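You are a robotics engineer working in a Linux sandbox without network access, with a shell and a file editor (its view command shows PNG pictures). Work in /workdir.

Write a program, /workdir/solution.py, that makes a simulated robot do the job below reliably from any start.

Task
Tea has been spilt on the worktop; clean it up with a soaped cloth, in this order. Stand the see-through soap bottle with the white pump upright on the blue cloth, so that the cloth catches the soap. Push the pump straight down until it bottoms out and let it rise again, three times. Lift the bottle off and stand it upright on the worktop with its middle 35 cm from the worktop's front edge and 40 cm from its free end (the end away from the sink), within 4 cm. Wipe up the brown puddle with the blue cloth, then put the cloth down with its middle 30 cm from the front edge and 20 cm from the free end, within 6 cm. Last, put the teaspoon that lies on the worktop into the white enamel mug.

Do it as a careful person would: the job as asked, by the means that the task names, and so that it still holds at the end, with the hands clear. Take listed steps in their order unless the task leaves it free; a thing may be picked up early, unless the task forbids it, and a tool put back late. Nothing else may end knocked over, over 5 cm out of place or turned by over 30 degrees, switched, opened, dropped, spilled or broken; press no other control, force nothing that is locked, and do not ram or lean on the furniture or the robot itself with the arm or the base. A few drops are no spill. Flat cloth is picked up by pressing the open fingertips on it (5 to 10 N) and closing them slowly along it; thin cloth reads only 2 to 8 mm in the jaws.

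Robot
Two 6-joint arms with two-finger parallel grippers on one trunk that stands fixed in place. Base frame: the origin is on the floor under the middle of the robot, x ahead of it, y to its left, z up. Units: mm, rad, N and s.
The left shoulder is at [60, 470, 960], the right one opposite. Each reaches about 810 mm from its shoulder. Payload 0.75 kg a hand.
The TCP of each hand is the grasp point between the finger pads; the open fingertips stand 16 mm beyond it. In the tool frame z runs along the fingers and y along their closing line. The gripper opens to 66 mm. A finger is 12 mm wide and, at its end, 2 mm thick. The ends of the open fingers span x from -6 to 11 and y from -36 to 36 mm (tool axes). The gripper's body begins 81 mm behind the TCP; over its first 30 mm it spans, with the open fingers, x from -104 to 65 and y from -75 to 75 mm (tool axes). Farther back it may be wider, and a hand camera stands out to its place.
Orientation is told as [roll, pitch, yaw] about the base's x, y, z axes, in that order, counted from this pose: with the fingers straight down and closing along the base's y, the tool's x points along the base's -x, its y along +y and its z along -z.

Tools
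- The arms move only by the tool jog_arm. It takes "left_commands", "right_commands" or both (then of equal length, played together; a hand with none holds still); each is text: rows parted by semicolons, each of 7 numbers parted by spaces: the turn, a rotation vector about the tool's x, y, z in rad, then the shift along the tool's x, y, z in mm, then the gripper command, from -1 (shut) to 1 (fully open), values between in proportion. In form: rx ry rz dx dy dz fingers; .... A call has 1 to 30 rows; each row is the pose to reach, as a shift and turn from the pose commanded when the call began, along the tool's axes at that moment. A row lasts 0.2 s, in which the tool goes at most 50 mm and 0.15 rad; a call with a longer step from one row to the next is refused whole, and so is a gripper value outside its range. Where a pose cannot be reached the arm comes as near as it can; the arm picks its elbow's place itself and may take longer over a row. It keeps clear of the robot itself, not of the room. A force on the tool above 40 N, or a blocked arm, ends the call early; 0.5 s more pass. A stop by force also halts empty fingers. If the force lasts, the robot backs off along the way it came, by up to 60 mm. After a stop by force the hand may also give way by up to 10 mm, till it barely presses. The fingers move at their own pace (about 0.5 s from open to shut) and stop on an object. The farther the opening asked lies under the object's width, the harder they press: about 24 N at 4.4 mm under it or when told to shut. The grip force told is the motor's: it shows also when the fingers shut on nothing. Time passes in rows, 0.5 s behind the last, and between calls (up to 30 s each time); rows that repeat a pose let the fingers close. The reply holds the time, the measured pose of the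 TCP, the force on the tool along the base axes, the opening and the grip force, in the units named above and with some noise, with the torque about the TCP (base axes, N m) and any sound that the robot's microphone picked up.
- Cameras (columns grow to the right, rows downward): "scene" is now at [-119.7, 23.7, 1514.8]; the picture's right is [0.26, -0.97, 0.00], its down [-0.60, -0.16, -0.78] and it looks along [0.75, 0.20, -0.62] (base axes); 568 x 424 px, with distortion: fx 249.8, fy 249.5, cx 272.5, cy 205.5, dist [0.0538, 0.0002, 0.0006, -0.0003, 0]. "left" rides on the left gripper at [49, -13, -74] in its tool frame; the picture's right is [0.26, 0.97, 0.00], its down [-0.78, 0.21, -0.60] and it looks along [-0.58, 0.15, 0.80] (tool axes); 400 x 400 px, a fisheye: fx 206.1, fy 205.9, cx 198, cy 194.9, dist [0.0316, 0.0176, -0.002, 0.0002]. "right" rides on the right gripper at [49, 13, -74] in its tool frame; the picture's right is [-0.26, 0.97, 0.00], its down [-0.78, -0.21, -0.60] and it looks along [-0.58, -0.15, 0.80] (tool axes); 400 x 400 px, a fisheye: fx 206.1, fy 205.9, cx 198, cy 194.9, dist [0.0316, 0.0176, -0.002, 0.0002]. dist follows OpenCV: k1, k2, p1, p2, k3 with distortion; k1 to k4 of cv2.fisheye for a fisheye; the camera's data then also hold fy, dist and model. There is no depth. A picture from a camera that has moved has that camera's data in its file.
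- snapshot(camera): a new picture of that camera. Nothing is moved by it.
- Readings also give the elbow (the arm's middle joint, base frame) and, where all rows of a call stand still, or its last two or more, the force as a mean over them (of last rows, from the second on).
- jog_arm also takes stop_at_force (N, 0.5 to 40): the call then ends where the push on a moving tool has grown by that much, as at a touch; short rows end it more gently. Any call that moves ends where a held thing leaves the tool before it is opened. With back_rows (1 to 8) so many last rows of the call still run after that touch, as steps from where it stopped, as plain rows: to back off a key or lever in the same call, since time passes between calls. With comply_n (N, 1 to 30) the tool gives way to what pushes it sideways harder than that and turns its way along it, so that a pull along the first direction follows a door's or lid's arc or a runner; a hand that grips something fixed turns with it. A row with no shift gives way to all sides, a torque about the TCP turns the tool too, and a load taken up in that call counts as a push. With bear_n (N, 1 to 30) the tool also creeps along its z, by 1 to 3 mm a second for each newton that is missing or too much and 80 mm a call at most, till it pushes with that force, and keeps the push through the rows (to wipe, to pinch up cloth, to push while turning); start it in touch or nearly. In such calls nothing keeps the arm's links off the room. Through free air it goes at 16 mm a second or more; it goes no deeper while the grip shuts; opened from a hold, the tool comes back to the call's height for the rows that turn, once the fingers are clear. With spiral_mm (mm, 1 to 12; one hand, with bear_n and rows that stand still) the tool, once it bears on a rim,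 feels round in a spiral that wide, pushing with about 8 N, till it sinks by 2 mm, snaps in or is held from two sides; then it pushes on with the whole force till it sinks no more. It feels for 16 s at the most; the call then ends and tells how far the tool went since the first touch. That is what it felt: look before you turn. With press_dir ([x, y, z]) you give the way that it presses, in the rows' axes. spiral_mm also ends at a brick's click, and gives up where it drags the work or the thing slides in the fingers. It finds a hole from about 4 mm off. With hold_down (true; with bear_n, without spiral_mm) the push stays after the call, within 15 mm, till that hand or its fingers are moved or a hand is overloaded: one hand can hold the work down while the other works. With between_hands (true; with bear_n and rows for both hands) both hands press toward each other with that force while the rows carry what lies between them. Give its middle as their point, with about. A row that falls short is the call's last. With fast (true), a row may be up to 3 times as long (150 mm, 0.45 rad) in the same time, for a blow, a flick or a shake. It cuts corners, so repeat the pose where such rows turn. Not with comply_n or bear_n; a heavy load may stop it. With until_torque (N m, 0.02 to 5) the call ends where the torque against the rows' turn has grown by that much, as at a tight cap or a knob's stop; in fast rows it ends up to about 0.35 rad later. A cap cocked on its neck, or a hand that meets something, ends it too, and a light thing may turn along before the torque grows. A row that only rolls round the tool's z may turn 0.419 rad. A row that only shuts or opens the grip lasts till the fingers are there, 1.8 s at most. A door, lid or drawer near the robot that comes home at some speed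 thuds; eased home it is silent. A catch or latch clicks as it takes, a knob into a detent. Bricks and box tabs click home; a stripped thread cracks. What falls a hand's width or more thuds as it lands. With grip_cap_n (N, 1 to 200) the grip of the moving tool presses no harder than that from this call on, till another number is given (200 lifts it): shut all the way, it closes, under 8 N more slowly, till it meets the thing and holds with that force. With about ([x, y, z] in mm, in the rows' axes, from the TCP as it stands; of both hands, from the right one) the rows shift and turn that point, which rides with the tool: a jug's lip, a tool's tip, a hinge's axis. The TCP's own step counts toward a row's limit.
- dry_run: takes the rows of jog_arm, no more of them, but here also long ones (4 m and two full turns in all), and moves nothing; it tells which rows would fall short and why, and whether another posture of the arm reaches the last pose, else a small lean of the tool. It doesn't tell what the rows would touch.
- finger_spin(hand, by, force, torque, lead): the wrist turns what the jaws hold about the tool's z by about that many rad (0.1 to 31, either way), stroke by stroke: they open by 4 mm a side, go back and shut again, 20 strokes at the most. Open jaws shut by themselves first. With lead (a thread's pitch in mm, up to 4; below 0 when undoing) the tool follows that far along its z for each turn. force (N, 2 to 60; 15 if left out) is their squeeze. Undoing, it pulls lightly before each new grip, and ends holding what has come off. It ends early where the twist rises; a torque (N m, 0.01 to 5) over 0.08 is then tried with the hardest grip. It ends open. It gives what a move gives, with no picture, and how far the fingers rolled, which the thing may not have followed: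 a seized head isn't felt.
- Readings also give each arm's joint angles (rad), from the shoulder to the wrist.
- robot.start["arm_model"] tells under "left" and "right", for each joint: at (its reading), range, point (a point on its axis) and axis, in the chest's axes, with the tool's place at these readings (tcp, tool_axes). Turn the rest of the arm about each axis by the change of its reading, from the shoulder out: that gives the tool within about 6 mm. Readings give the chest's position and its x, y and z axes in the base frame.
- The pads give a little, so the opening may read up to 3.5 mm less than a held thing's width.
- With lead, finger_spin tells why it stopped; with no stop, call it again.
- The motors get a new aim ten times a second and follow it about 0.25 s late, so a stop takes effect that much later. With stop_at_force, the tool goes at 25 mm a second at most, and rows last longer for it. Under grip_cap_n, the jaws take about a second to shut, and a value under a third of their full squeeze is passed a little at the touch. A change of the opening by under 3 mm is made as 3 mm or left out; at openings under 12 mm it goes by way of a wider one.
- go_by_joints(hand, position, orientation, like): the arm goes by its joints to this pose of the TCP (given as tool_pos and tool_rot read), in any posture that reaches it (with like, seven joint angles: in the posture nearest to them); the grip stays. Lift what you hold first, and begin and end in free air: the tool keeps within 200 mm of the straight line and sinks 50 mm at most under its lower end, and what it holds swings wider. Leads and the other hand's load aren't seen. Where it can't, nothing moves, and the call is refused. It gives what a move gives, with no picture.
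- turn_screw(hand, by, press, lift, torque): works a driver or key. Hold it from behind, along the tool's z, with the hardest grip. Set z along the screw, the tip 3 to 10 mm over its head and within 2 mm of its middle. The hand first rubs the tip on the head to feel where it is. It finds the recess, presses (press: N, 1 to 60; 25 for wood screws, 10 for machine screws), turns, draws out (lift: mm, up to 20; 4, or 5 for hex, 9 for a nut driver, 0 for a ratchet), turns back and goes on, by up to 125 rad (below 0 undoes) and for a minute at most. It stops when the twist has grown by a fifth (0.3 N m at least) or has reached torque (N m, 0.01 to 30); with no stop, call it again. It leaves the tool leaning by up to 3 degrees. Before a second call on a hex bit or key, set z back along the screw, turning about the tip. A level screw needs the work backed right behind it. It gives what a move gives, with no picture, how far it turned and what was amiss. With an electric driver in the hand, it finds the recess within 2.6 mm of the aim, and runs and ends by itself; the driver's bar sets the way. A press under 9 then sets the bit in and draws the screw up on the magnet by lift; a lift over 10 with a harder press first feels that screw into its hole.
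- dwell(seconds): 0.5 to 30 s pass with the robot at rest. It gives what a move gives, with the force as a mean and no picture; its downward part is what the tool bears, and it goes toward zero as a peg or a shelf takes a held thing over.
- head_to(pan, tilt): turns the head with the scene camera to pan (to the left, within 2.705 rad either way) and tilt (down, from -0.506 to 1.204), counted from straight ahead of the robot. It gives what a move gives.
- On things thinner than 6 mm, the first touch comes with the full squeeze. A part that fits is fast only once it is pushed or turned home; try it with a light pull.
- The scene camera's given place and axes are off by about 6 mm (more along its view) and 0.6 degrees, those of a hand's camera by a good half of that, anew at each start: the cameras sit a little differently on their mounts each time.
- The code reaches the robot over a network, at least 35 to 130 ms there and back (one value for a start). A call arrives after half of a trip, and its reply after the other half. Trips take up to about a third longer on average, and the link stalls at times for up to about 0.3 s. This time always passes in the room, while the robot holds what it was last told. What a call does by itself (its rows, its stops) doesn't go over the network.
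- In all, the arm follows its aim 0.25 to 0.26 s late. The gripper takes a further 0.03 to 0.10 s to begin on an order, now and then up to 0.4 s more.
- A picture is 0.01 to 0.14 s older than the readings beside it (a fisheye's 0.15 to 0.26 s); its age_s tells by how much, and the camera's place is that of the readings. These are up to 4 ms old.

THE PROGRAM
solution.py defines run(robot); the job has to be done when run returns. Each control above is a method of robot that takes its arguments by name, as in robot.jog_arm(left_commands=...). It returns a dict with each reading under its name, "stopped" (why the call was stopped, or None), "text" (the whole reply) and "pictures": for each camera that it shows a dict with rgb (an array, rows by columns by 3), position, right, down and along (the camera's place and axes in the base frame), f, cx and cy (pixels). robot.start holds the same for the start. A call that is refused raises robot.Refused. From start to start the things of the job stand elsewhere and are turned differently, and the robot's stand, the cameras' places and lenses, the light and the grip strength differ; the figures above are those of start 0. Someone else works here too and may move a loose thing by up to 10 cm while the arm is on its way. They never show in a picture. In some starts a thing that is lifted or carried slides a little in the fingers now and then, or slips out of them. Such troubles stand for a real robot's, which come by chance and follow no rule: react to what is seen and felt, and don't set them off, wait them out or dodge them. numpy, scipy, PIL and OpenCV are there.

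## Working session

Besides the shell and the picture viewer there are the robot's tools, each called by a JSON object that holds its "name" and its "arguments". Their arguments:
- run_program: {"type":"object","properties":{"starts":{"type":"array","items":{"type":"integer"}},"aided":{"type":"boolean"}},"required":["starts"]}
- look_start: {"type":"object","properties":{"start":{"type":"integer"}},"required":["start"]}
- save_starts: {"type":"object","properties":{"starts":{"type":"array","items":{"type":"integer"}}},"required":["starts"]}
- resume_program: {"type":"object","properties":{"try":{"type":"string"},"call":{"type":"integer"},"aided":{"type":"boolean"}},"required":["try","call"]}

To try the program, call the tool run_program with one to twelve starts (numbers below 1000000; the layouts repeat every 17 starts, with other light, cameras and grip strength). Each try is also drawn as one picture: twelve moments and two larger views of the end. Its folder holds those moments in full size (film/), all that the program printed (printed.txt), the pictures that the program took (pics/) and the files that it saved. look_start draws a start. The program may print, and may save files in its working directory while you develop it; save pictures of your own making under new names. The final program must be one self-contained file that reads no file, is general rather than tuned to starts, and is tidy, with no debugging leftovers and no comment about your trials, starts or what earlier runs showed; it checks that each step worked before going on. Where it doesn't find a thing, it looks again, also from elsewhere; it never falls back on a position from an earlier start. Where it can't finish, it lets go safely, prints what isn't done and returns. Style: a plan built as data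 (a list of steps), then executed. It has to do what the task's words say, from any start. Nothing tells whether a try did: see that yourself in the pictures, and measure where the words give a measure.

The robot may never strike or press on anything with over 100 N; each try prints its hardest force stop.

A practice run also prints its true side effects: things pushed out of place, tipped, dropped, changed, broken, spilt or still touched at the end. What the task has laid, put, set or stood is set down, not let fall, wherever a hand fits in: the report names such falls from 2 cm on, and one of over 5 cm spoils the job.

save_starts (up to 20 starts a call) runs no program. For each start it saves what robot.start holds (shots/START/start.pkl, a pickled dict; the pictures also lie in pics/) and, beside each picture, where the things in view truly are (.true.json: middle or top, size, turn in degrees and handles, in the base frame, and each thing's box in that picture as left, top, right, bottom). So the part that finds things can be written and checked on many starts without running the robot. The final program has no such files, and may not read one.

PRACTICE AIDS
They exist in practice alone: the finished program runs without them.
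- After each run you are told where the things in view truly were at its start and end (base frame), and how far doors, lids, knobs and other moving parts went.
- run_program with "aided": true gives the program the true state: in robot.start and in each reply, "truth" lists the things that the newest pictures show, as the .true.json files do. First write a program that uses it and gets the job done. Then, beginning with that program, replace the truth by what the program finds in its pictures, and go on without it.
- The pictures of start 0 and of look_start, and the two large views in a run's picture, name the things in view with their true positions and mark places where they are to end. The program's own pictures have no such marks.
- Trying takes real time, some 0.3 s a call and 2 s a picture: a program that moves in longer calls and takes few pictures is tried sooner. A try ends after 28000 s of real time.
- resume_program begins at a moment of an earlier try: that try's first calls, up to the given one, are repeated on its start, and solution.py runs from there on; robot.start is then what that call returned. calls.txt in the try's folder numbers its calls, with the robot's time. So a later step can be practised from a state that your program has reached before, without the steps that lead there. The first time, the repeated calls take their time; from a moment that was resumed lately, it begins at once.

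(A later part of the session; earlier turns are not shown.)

View /workdir/dev/z2.png

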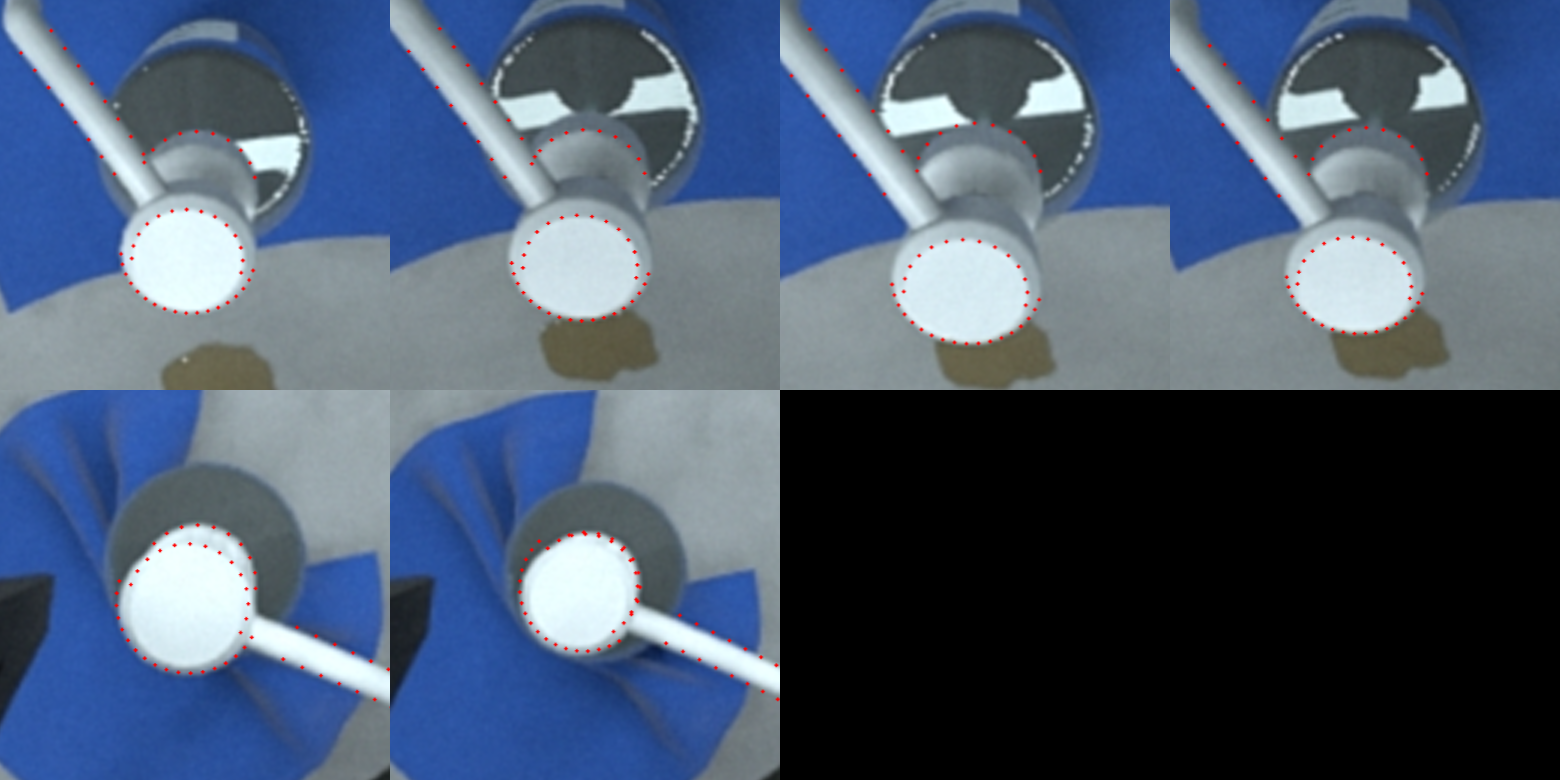

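```bash
cd /workdir && wc -l src/*.py && cat src/10_geometry.py src/20_outline.py
```

```text
  104 src/10_geometry.py
   95 src/20_outline.py
  193 src/30_scene.py
  168 src/40_arm.py
  352 src/50_job.py
  912 total
import itertools

import cv2
import numpy as np
from scipy import ndimage
from scipy.spatial.transform import Rotation

UP = np.array([0.0, 0.0, 1.0])
FINGERS_DOWN = np.diag([-1.0, 1.0, -1.0])

# Sizes in mm.
WORKTOP_Z, WORKTOP_DEPTH, WORKTOP_LENGTH = 910.0, 600.0, 780.0
COLLAR_Z, PUMP_TOP_Z, NOZZLE_REACH, PUMP_TRAVEL = 160.0, 204.0, 65.0, 13.0
MUG_HEIGHT, MUG_RADIUS = 80.0, 41.5
SPOON_LENGTH = 140.0
OPEN = 66.0

# Places in the tool frame: the middle of the pads, the fingertips, and the hand's bulky parts.
PAD = np.array([3.0, 0.0, 0.0])
TIP = np.array([5.0, 0.0, 16.0])
BULK = np.array([[x, side * y, z] for side in (-1, 1) for x, y, z in (
    (0, 55, -45), (20, 75, -81), (-20, 75, -81), (65, 25, -72), (65, 25, -111), (-60, 25, -81), (-60, 0, -81),
    (-104, 25, -81), (-104, 0, -81), (-104, 25, -125), (40, 40, -190), (-40, 40, -190))], float)


class Trouble(Exception):
    """An action did not go as planned."""


# ---------------------------------------------------------------- geometry

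def unit(v):
    return np.asarray(v, float) / np.linalg.norm(v)


def turn(vector):
    """Rotation matrix of a rotation vector."""
    return cv2.Rodrigues(np.asarray(vector, float))[0]


def turn_between(a, b):
    """Rotation vector, in base axes, that takes orientation a to b."""
    return Rotation.from_matrix(b @ a.T).as_rotvec()


def toward(heading):
    return np.array([np.cos(heading), np.sin(heading), 0.0])


def heading_of(v):
    return np.arctan2(v[1], v[0])


def at_height(p, z):
    return np.array([p[0], p[1], z], float)


def apart(a, b):
    """Distance between two places, seen from above."""
    return float(np.hypot(a[0] - b[0], a[1] - b[1]))


def hand_axes(heading, lean, roll=0.0):
    """Fingers leaning from straight down toward a heading, rolled about their own axis."""
    return turn(heading * UP) @ turn([0, -lean, 0]) @ FINGERS_DOWN @ turn(roll * UP)


class Picture:
    """A picture with its camera's lens and place."""

    def __init__(self, data, shift=0.0):
        self.rgb = np.ascontiguousarray(data["rgb"])
        self.eye = np.asarray(data["position"], float) + shift
        self.axes = np.array([data["right"], data["down"], data["along"]], float).T
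        self.focal = np.array([data["f"], data.get("fy", data["f"])])
        self.centre = np.array([data["cx"], data["cy"]])
        self.dist = np.asarray(data.get("dist", np.zeros(5)), float)
        self.fisheye = data.get("model") == "fisheye"

    def pixels(self, points):
        x, y, z = np.moveaxis((np.asarray(points, float) - self.eye) @ self.axes, -1, 0)
        d = self.dist
        if self.fisheye:
            r = np.hypot(x, y) + 1e-9
            angle = np.minimum(np.arctan2(r, z), 1.6)
            s = angle * angle
            k = angle * (1 + s * (d[0] + s * (d[1] + s * (d[2] + s * d[3])))) / r
            u, v = x * k, y * k
        else:
            x, y = x / np.maximum(z, 1), y / np.maximum(z, 1)
            s = x * x + y * y
            k = 1 + s * (d[0] + s * (d[1] + s * d[4]))
            u = x * k + 2 * d[2] * x * y + d[3] * (s + 2 * x * x)
            v = y * k + 2 * d[3] * x * y + d[2] * (s + 2 * y * y)
        return np.stack([u, v], -1) * self.focal + self.centre

    def sample(self, image, points, outside=0.0):
        """Values of an image of this camera at a two-dimensional array of points."""
        uv = self.pixels(points).astype(np.float32)
        return cv2.remap(image, uv[..., 0], uv[..., 1], cv2.INTER_LINEAR, borderValue=(outside,) * 4)

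    def log_colour(self, blur):
        return np.log(cv2.GaussianBlur(self.rgb.astype(np.float32), (0, 0), blur) + 20)


# ---------------------------------------------------------------- fitting outlines to pictures
# An outline is a list of pieces: (points, tangents, outward directions, shade), where shade is
# +1 if the inside is lighter than the outside, -1 if it is darker and 0 if it may be either.

def straight(a, b, outward, shade, count):
    a, b = np.asarray(a, float), np.asarray(b, float)
    points = np.linspace(a, b, count + 2)[1:-1]
    return points, np.tile(unit(b - a), (count, 1)), np.tile(unit(outward), (count, 1)), np.full(count, shade)


def arc(radius, z, first, last, shade, count):
    outward = np.array([toward(a) for a in np.linspace(first, last, count + 2)[1:-1]])
    return radius * outward + z * UP, np.cross(UP, outward), outward, np.full(count, shade)


def tube(a, b, radius, eye, shade, count):
    """The two sides of a cylinder from a to b, as seen from the eye."""
    a, b = np.asarray(a, float), np.asarray(b, float)
    side = unit(np.cross(b - a, eye - a))
    front = unit(np.cross(side, b - a))
    sine = radius / max((eye - a) @ front, 1.5 * radius)
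    normals = [sine * front + s * np.sqrt(1 - sine ** 2) * side for s in (-1, 1)]
    return [straight(a + radius * n, b + radius * n, n, shade, count) for n in normals]


def bottle_outline(eye):
    """The soap bottle about the middle of its collar, with the nozzle along x."""
    a = heading_of(eye)
    return [*tube(-145 * UP, -50 * UP, 35.5, eye, -1, 16), arc(34, -157, a - 1.2, a + 1.2, -1, 12),
            *tube(-8 * UP, 7 * UP, 16, eye, 0, 4), arc(16, -8, a - 1.3, a + 1.3, 1, 10),
            arc(16, 6.5, a + 1.4, a + 2.5, 1, 4), arc(16, 6.5, a - 2.5, a - 1.4, 1, 4),
            arc(15.5, 6.5, a - 1.3, a + 1.3, 1, 8), *tube(7 * UP, 24 * UP, 4.3, eye, 0, 4),
            *tube(30 * UP, 43 * UP, 14.3, eye, 0, 4), arc(14.3, 29.5, a - 1.3, a + 1.3, 0, 10),
            arc(13.3, 44, a + 1.9, a + 4.4, 1, 10),
            *tube([16, 0, 36.4], [58, 0, 34.1], 3.5, eye, 1, 8), *tube([61, 0, 32], [65, 0, 24], 3.2, eye, 0, 3)]


def finger_outline(width):
    """The ends of both fingers in the tool frame."""
    pieces = []
    for s in (-1, 1):
        y = s * width / 2
        pieces += [straight([8, y + 1.5 * s, 16], [13.5, y + 15 * s, -14], [1, 0, 1], -1, 10),
                   straight([8, y, 16], [-2, y, 16], [0, -s, 1], -1, 8),
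                   straight([-2, y, 16], [-7, y, -14], [-1, -s, 0], -1, 10)]
    return pieces


def pose_axes(poses):
    """Rotations of poses given as rows of (x, y, z, tilt about x, tilt about y, heading)."""
    tilts = Rotation.from_rotvec(poses[..., 3:6] * [1, 1, 0])
    return (tilts * Rotation.from_rotvec(poses[..., 5:6] * UP)).as_matrix()


def placed(poses, points):
    return np.einsum("...ij,mj->...mi", pose_axes(poses), points) + poses[..., None, :3]


def edge_score(picture, outline, pose, blur):
    """A function that tells how well the outline lies on edges, for poses near the given one."""
    pieces = outline(pose_axes(pose).T @ (picture.eye - pose[:3]))
    points, tangents, outward, shade = (np.concatenate(part) for part in zip(*pieces))
    here, ahead, out = (picture.pixels(placed(pose, points + d)) for d in (0, 0.5 * tangents, 0.5 * outward))
    normal = (ahead - here)[:, ::-1] * [1, -1]
    normal *= (np.sign(np.sum(normal * (out - here), 1)) / (np.linalg.norm(normal, axis=1) + 1e-9))[:, None]
    image = picture.log_colour(blur)
    slopes = [cv2.Scharr(image, -1, dx, 1 - dx) * (blur / 12.8) for dx in (1, 0)]

    def score(poses):
        world = placed(poses, points)
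        gx, gy = (picture.sample(slope, world) for slope in slopes)
        across = gx * normal[:, :1] + gy * normal[:, 1:]
        along = gy * normal[:, :1] - gx * normal[:, 1:]
        strength = np.sqrt(np.mean(across ** 2, -1)) * np.where(shade * across.mean(-1) > 0, 0.3, 1)
        strength = np.maximum(strength - np.sqrt(np.mean(along ** 2, -1)), 0)
        return np.mean(strength / (strength + 0.2), -1)
    return score


def fit_outline(picture, outline, pose, spread):
    """The pose near the given one at which the outline fits best, and how well it fits (0 to 1)."""
    random = np.random.default_rng(0)
    pose, spread = np.asarray(pose, float), np.asarray(spread, float)
    cover = np.diag(spread ** 2)
    floor = np.diag(np.minimum(spread, [1, 1, 1, 0.008, 0.008, 0.03]) ** 2)
    for blur, count, rounds in ((2.5, 3000, 3), (1.5, 1000, 4), (0.8, 600, 8)):
        score = edge_score(picture, outline, pose, blur)
        cover = cover + floor
        for _ in range(rounds):
            poses = random.multivariate_normal(pose, cover, count)
            best = poses[np.argsort(-score(poses))[:count // 40]]
            pose, cover = best[:len(best) // 2].mean(0), 0.25 * cover + 0.75 * np.cov(best.T)
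    return pose, float(score(pose[None])[0])
```

```bash
cd /workdir && cat src/30_scene.py src/40_arm.py
```

```text
# ---------------------------------------------------------------- finding things

class TopView:
    """A level square at height z, redrawn from a picture as seen from straight above."""

    def __init__(self, picture, z, middle, half=440, step=2.0):
        self.step = step
        x, y = self.offsets(half)
        self.points = np.dstack([middle[0] + x, middle[1] + y, np.full_like(x, z)])
        self.rgb = picture.sample(picture.rgb.astype(np.float32), self.points)
        self.grey = self.rgb.mean(-1)

    def offsets(self, half):
        ticks = np.arange(-round(half / self.step), round(half / self.step) + 1) * self.step
        return np.meshgrid(ticks, ticks, indexing="ij")

    def patches(self, mask, least):
        """The connected parts of a mask that cover at least so many square mm, largest first."""
        labels, _ = ndimage.label(mask)
        areas = np.bincount(labels.ravel())[1:] * self.step ** 2
        return [labels == k + 1 for k in np.argsort(-areas) if areas[k] >= least]

    def grown(self, mask, by):
        return cv2.distanceTransform(np.uint8(~mask), cv2.DIST_L2, 3) * self.step <= by

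    def beside(self, image, offset):
        """For each place, the image's value at an offset from it."""
        shift = np.float32([[1, 0, -offset[1] / self.step], [0, 1, -offset[0] / self.step]])
        return cv2.warpAffine(image, shift, image.shape[::-1], borderMode=cv2.BORDER_REPLICATE)

    def mean_over(self, image, shape):
        """For each place, the mean of the image over a shape laid there."""
        return cv2.filter2D(np.float32(image), -1, np.float32(shape / shape.sum()))

    def ground(self):
        return np.float32(cv2.medianBlur(np.uint8(self.grey), 2 * round(25 / self.step) + 1))

    def busy(self):
        """How far each place stands out from its surroundings, from 0 to 1."""
        ground = self.ground()
        return np.clip(abs(self.grey - ground) / (ground + 10) / 0.2 - 0.25, 0, 1)

    def odd(self, worktop):
        """Where the colour is plainly not the worktop's."""
        colours = np.log(cv2.GaussianBlur(self.rgb, (0, 0), 2 / self.step) + 10)
        colours -= np.median(colours[worktop.holds(self.points) & (self.grey > 45)], 0)
        return (np.ptp(colours, axis=-1) > 0.2) | (colours.mean(-1) < -0.6)

    def peak(self, score):
        k = np.unravel_index(np.argmax(score), score.shape)
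        return self.points[k], float(score[k])


def is_blue(rgb):
    red, green, blue = np.moveaxis(np.float32(rgb), -1, 0)
    return (blue > 1.45 * red + 8) & (blue > 1.25 * green + 5)


class Worktop:
    """The worktop's colour, and its front corner at the free end with the edges that meet there."""

    def __init__(self, picture):
        view = TopView(picture, WORKTOP_Z, (600, 0), 700)
        patches = view.patches(is_blue(view.rgb), 4000)
        if not patches:
            raise Trouble("the worktop with the cloth is not in view")
        cloth = view.points[patches[0]].mean(0)
        self.colour = np.median(view.rgb[view.grown(patches[0], 40) & ~view.grown(patches[0], 10)], 0)
        image = np.float32(picture.rgb / self.colour)
        image[ndimage.binary_dilation(is_blue(picture.rgb), iterations=3) | (image.max(-1) == 0)] = np.nan

        def edge(start, along, length, outward):
            """Contrast and distance of the strongest straight edge that lies outward from a line."""
            far, side = np.meshgrid(np.arange(0, 500, 2.0), np.arange(0, length, 6.0), indexing="ij")
            colours = picture.sample(image, start + far[..., None] * outward + side[..., None] * along, np.nan)
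            steps = np.nan_to_num(colours[:-2] - colours[2:]).clip(-0.3, 0.3).mean(1)
            light = np.nan_to_num(colours[:-2], nan=1.0).mean((1, 2)) > 0.55
            contrast = np.linalg.norm(steps, axis=1) * np.minimum.accumulate(light)
            return contrast.max(), 2.0 * np.argmax(contrast) + 2

        front_contrast, front, angle = max(
            (*edge(cloth + 100 * toward(a + np.pi / 2), toward(a - np.pi / 2), 600, -toward(a)), a)
            for a in np.arange(-0.2, 0.2, 0.005))
        self.back, self.along = toward(angle), toward(angle - np.pi / 2)
        end_contrast, end = edge(cloth - (front - 10) * self.back, self.back, 330, -self.along)
        print('edge', front_contrast), print('edge', end_contrast)
        if min(front_contrast, end_contrast) < 0.05:
            raise Trouble("the worktop's edges are not clear")
        self.corner = cloth - front * self.back - end * self.along
        self.middle = self.place(WORKTOP_DEPTH / 2, WORKTOP_LENGTH / 2)

    def place(self, from_front, from_end):
        return self.corner + from_front * self.back + from_end * self.along

    def holds(self, points, margin=0.0):
        """Whether points lie over the worktop beside the sink, at least margin from its edges."""
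        depth, length = (points - self.corner) @ self.back, (points - self.corner) @ self.along
        return (depth > margin) & (depth < WORKTOP_DEPTH - margin) & (length > margin) & (length < WORKTOP_LENGTH)


def find_cloth(picture, worktop):
    """The places on the worktop that the blue cloth covers."""
    view = TopView(picture, WORKTOP_Z + 5, worktop.middle)
    patches = view.patches(is_blue(view.rgb) & worktop.holds(view.points, -40), 4000)
    if not patches:
        raise Trouble("the cloth is not in view")
    return view.points[ndimage.binary_fill_holes(patches[0])]


def find_tea(picture, worktop, least):
    """The places on the worktop that are covered by brown patches of at least so many square mm."""
    view = TopView(picture, WORKTOP_Z, worktop.middle)
    red, green, blue = np.moveaxis(cv2.GaussianBlur(view.rgb, (0, 0), 1.5) / worktop.colour + 0.05, -1, 0)
    brown = (red > 1.22 * blue) & (red > 1.03 * green) & (red > 0.45) & worktop.holds(view.points, 10)
    sponge = view.grown(ndimage.binary_opening((green > 1.2 * red) & (green > 1.15 * blue), iterations=3), 50)
    patches = [patch for patch in view.patches(brown, least) if not (patch & sponge).any()]
    return view.points[np.any(patches, 0)] if patches else np.empty((0, 3))


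def find_puddle(picture, worktop):
    tea = find_tea(picture, worktop, 500)
    if not len(tea):
        raise Trouble("the puddle is not in view")
    return tea


def find_bottle(picture, worktop):
    """The pose of the standing bottle's collar, by its white head and collar over a dark body."""
    def level(z):
        return TopView(picture, WORKTOP_Z + z, worktop.middle)

    view = level(PUMP_TOP_Z - 4)
    radius = np.hypot(*view.offsets(30))
    light = worktop.colour.mean()
    white = view.rgb.min(-1) / light
    head = view.mean_over(white, radius < 11) - view.mean_over(white, (radius > 20) & (radius < 30))
    collar = view.mean_over(level(COLLAR_Z + 4).grey / light, radius < 14)
    body = np.mean([view.mean_over(level(z).grey < 0.6 * light, radius < 28) for z in (10, 40, 70, 100)], 0)
    top, score = view.peak(head.clip(0) * collar.clip(0, 1) ** 2 * body * worktop.holds(view.points, 20))
    print('bottle', score)
    if score < 0.06:
        raise Trouble("the bottle is not in view")
    headings = np.arange(0, 2 * np.pi, 0.05)
    rays = np.array([[top - 6 * UP + r * toward(a) for r in range(20, 60, 3)] for a in headings])
    nozzle = headings[np.argmax(picture.sample(np.float32(picture.rgb.min(-1)), rays).mean(1))]
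    return np.r_[at_height(top, WORKTOP_Z + COLLAR_Z), 0, 0, nozzle]


def find_mug(picture, worktop, near=None):
    """The middle of the mug's rim: a thin dark ring round a plain, light inside."""
    view = TopView(picture, WORKTOP_Z + MUG_HEIGHT - 1, *((worktop.middle,) if near is None else (near, 200, 1.0)))
    _, green, blue = np.moveaxis(np.log(cv2.GaussianBlur(view.rgb, (0, 0), 1 / view.step) + 20), -1, 0)
    tint = cv2.GaussianBlur(blue - green, (0, 0), 2 / view.step)
    ring = 0
    for outward in map(toward, np.arange(40) * np.pi / 20):
        inside, on, outside = (view.beside(green, (MUG_RADIUS + d) * outward) for d in (-5.5, 0, 5.5))
        before, after = (view.beside(green, MUG_RADIUS * outward + d * np.cross(UP, outward)) for d in (-4, 4))
        darker = np.maximum(inside - on, 0) + np.clip(outside - on, 0, np.maximum(inside - on, 0))
        inside, on, outside = (view.beside(tint, (MUG_RADIUS + d) * outward) for d in (-10, 0, 10))
        ring += np.tanh(np.maximum(darker - abs(before - after), 0) / 0.15) / 60
        ring += np.tanh(np.maximum(on - np.maximum(inside, outside), 0) / 0.03) / 60
    radius = np.hypot(*view.offsets(32))
    clutter = view.mean_over(np.maximum(view.busy(), view.odd(worktop)), radius < 32)
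    rim, score = view.peak((ring - 0.6 * clutter) * worktop.holds(view.points, 20))
    print('mug score', score)
    if score < 0.2:
        raise Trouble("the mug is not in view")
    return rim


def find_spoon(picture, worktop, near=None):
    """The middle of the lying spoon, and the heading from its handle to its bowl."""
    view = TopView(picture, WORKTOP_Z + 7, *((worktop.middle,) if near is None else (near, 220, 1.0)))
    busy = view.busy() * worktop.holds(view.points, 6)
    bowl_like = busy * np.where(view.grey > view.ground(), 0.6, 1)
    clutter = np.maximum(view.busy(), view.odd(worktop)) * ((view.points - worktop.corner) @ worktop.back > 6)
    x, y = view.offsets(100)

    def match(heading):
        along, across = x * np.cos(heading) + y * np.sin(heading), y * np.cos(heading) - x * np.sin(heading)
        bowl = np.hypot((along - 48) / 22, across / 14)
        handle = np.hypot(np.maximum(abs(along + 20) - 46, 0), across)
        around = (handle > 10) & (bowl > 1.5) & ((handle < 20) | (bowl < 2.1))
        score = np.sqrt(view.mean_over(bowl_like, bowl < 1).clip(0) * view.mean_over(busy, handle < 3.5).clip(0))
        return *view.peak(score - 2 * view.mean_over(clutter, around)), heading

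    rough = max(map(match, np.arange(0, 2 * np.pi, 0.1)), key=lambda found: found[1])[2]
    middle, score, heading = max(map(match, rough + np.arange(-3, 4) * 0.02), key=lambda found: found[1])
    print('spoon score', score)
    if score < 0.3:
        raise Trouble("the spoon is not in view")
    return middle, heading

# ---------------------------------------------------------------- the arms

class Arm:
    """One arm: its kinematics, its readings and moves that allow for its joints' friction."""

    JOINTS = [0, 1, 3, 4, 5, 6]
    STIFFNESS = np.array([1000.0, 195, 300, 200, 200, 200])     # N m per rad

    def __init__(self, robot, hand):
        self.robot, self.hand = robot, hand
        model = robot.start["arm_model"][hand]
        chest, chest_axes = np.array(robot.start["chest position"]), np.array(robot.start["chest axes"])
        self.zero, self.limits = (np.array(model[key])[self.JOINTS] for key in ("at", "range"))
        self.pivots = np.array(model["point"])[self.JOINTS] @ chest_axes + chest
        self.axles = np.array([unit(a) for a in np.array(model["axis"])[self.JOINTS] @ chest_axes])
        self.zero_pos = np.array(model["tcp"]) @ chest_axes + chest
        self.zero_rot = Rotation.from_matrix((np.array(model["tool_axes"]) @ chest_axes).T).as_matrix()
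        self.shoulder, elbow, wrist = self.pivots[[1, 2, 4]]
        self.arm_length = np.linalg.norm(elbow - self.shoulder) + np.linalg.norm(wrist - elbow)
        self.hand_length = np.linalg.norm(self.zero_pos - wrist)
        self.read(robot.start)
        self.aim, self.grip = (self.pos, self.rot), self.width      # what was last commanded
        self.aim_unsure, self.camera_error = False, None
        self.load = 0.0                                             # weight of what is held, in N

    def read(self, reply):
        self.pos = np.array(reply[f"{self.hand}_tool_pos"])
        self.rot = Rotation.from_euler("xyz", reply[f"{self.hand}_tool_rot"]).as_matrix() @ FINGERS_DOWN
        self.joints = np.array(reply[f"{self.hand}_joint angles"])[self.JOINTS]
        self.wrench = np.r_[reply[f"{self.hand}_wrist_force"], reply[f"{self.hand}_wrist_torque"]]
        self.width = reply[f"{self.hand}_width"]
        self.stopped = reply["stopped"]

    def at(self, point):
        """Where a point of the tool frame is now."""
        return self.pos + self.rot @ point

    def forward(self, joints):
        """Position and axes of the tool, and the joints' pivots and axles."""
        rot, shift, pivots, axles = np.eye(3), np.zeros(3), [], []
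        for pivot, axle, angle in zip(self.pivots, self.axles, joints - self.zero):
            pivots.append(rot @ pivot + shift)
            axles.append(rot @ axle)
            step = turn(axle * angle)
            shift, rot = shift + rot @ (pivot - step @ pivot), rot @ step
        return rot @ self.zero_pos + shift, rot @ self.zero_rot, np.array(pivots), np.array(axles)

    def inverse(self, pos, rot, joints):
        """Joint angles near the given ones for a pose, and by how many mm they miss it."""
        for _ in range(40):
            now, axes, pivots, axles = self.forward(joints)
            error = np.r_[pos - now, 200 * turn_between(axes, rot)]
            if np.linalg.norm(error) < 0.05:
                break
            jacobian = np.vstack([np.cross(axles, now - pivots).T, 200 * axles.T])
            step = np.linalg.solve(jacobian.T @ jacobian + 25 * np.eye(6), jacobian.T @ error)
            joints = np.clip(joints + step * min(1, 0.3 / np.abs(step).max()), *self.limits.T)
        return joints, np.linalg.norm(error)

    def posture(self, pos, rot):
        """Joint angles that reach a pose with the wrist bent the same way as at rest."""
        waist = self.zero[0] + (self.bearing(pos) - self.bearing(self.zero_pos)) * self.axles[0, 2]
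        upper = self.inverse(pos, rot, np.array([waist, 0.2, 1.5, 0, 0.8, 0]))[0][:3]
        for forearm, roll in itertools.product((0, 1.5, -1.5), (0, 2, -2)):
            joints, miss = self.inverse(pos, rot, np.r_[upper, forearm, 0.8, roll])
            if miss < 1 and joints[4] > 0:
                return joints
        raise Trouble(f"the {self.hand} arm cannot reach there")

    def bearing(self, place):
        return heading_of(np.asarray(place) - self.shoulder)

    def spare_reach(self, pos, rot):
        return self.arm_length - np.linalg.norm(pos - self.hand_length * rot[:, 2] - self.shoulder)

    def leaning(self, place, least=0.1):
        """Axes of the hand, leaning outward no more than is needed to bring the fingertips to a place."""
        for lean in np.arange(least, 0.87, 0.02):
            rot = hand_axes(self.bearing(place), lean)
            if self.spare_reach(place - rot @ TIP, rot) > 15:
                break
        return rot

    def lags(self, joints):
        """How far each joint rests from its command after turning forward, and after turning back."""
        pos, _, pivots, axles = self.forward(joints)
        sag = np.cross(axles, pos - pivots) @ (-self.load * UP) / 1000 / self.STIFFNESS
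        return (sag + np.array([-4, 1, -2, -6, -4, -5]) / 1000,
                sag + np.array([4, 0.068 * apart(pos, self.shoulder), 15, 4, 7, 5]) / 1000)

    def send(self, poses, grip=None, **options):
        """Command the poses as they are, with the jaws opened to grip mm (one value, or one for each pose)."""
        rows, last = [], self.aim
        for (pos, rot), self.grip in zip(poses, np.broadcast_to(self.grip if grip is None else grip, len(poses))):
            spin = turn_between(last[1], rot)
            count = int(max(np.linalg.norm(pos - last[0]) / 45, np.linalg.norm(spin) / 0.14)) + 1
            rows += [(last[0] + (pos - last[0]) * k / count, turn(spin * k / count) @ last[1], self.grip)
                     for k in range(1, count + 1)]
            last = pos, rot
        for first in range(0, len(rows), 30):
            (pos, rot), batch = self.aim, rows[first:first + 30]
            numbers = [(*turn_between(rot, r) @ rot, *(p - pos) @ rot, np.clip(2 * g / OPEN - 1, -1, 1))
                       for p, r, g in batch]
            text = "; ".join(" ".join(f"{v:.4f}" for v in row) for row in numbers)
            self.read(self.robot.jog_arm(**{f"{self.hand}_commands": text}, **options))
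            self.aim = batch[-1][:2]
            if self.stopped:
                self.aim = self.pos, self.rot
                raise Trouble(f"the {self.hand} arm {self.stopped}")

    def follow(self, poses, grip=None):
        """Go through poses in free air, commanding each joint as far beyond as friction will hold it back."""
        joints = self.inverse(self.pos, self.rot, self.joints)[0]
        lag = joints - self.inverse(*self.aim, joints)[0]
        commands = []
        for pos, rot in poses:
            ahead = self.inverse(pos, rot, joints)[0]
            change, joints = ahead - joints, ahead
            lag += np.clip(np.where(change > 0, *self.lags(joints)) - lag, -10 * abs(change), 10 * abs(change))
            commands.append(self.forward(joints - lag)[:2])
        self.send(commands + commands[-1:] * 2, grip)
        if self.aim_unsure:
            self.aim = self.forward(self.inverse(self.pos, self.rot, joints)[0] - lag)[:2]
            self.aim_unsure = False

    def move(self, pos, rot=None, pace=25, grip=None):
        """Go along a straight line, pace mm a row."""
        spin = turn_between(self.rot, self.rot if rot is None else rot)
        count = int(max(np.linalg.norm(pos - self.pos), 250 * np.linalg.norm(spin)) / pace) + 1
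        self.follow([(self.pos + (pos - self.pos) * k / count, turn(spin * k / count) @ self.rot)
                     for k in range(1, count + 1)], grip)
        print('     miss', self.pos - pos)

    def travel(self, joints, grip=None, pace=0.11):
        """Turn all joints evenly to a posture, pace rad a row at most."""
        count = int(np.abs((joints - self.joints) * [1.5, 1.5, 1.5, 1, 1, 1]).max() / pace) + 1
        self.follow([self.forward(between)[:2] for between in np.linspace(self.joints, joints, count + 1)[1:]], grip)
        print('     miss', self.pos - self.forward(joints)[0], self.joints, self.joints - joints)

    def jaws(self, grip):
        self.send([self.aim] * 3, grip)

    def lower(self, most):
        """Sink in small steps till the hand, or what it holds, rests on something. Tells whether it does."""
        floor = self.pos[2] - most
        while self.pos[2] > floor:
            before = self.pos[2]
            self.send([(self.aim[0] - 4 * UP, self.aim[1])] * 2)
            if before - self.pos[2] < 1.5:
                return True
        return False

    def bear(self, force, shifts, grip=None):
        """Press straight down with a force, while going through level shifts from where the hand is."""
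        pos, rot = self.aim
        self.send([(pos + shift, rot) for shift in shifts], grip, bear_n=force, press_dir=(-UP @ rot).tolist())
        self.aim, self.aim_unsure = (at_height(self.aim[0], self.pos[2] - force), rot), True

    def look(self):
        """A picture of the hand's camera, its place corrected by where it sees the fingertips."""
        data = self.robot.snapshot(camera=self.hand)["pictures"][self.hand]
        if self.camera_error is None:
            fingers = [tuple(part @ self.rot.T for part in piece[:3]) + piece[3:] for piece in finger_outline(self.width)]
            pose, fit = fit_outline(Picture(data), lambda eye: fingers, np.r_[self.pos, 0, 0, 0], [4, 4, 4, 0, 0, 0])
            self.camera_error = (pose[:3] - self.pos) @ self.rot
            print('camera', self.camera_error, fit)
        return Picture(data, -self.rot @ self.camera_error)
```

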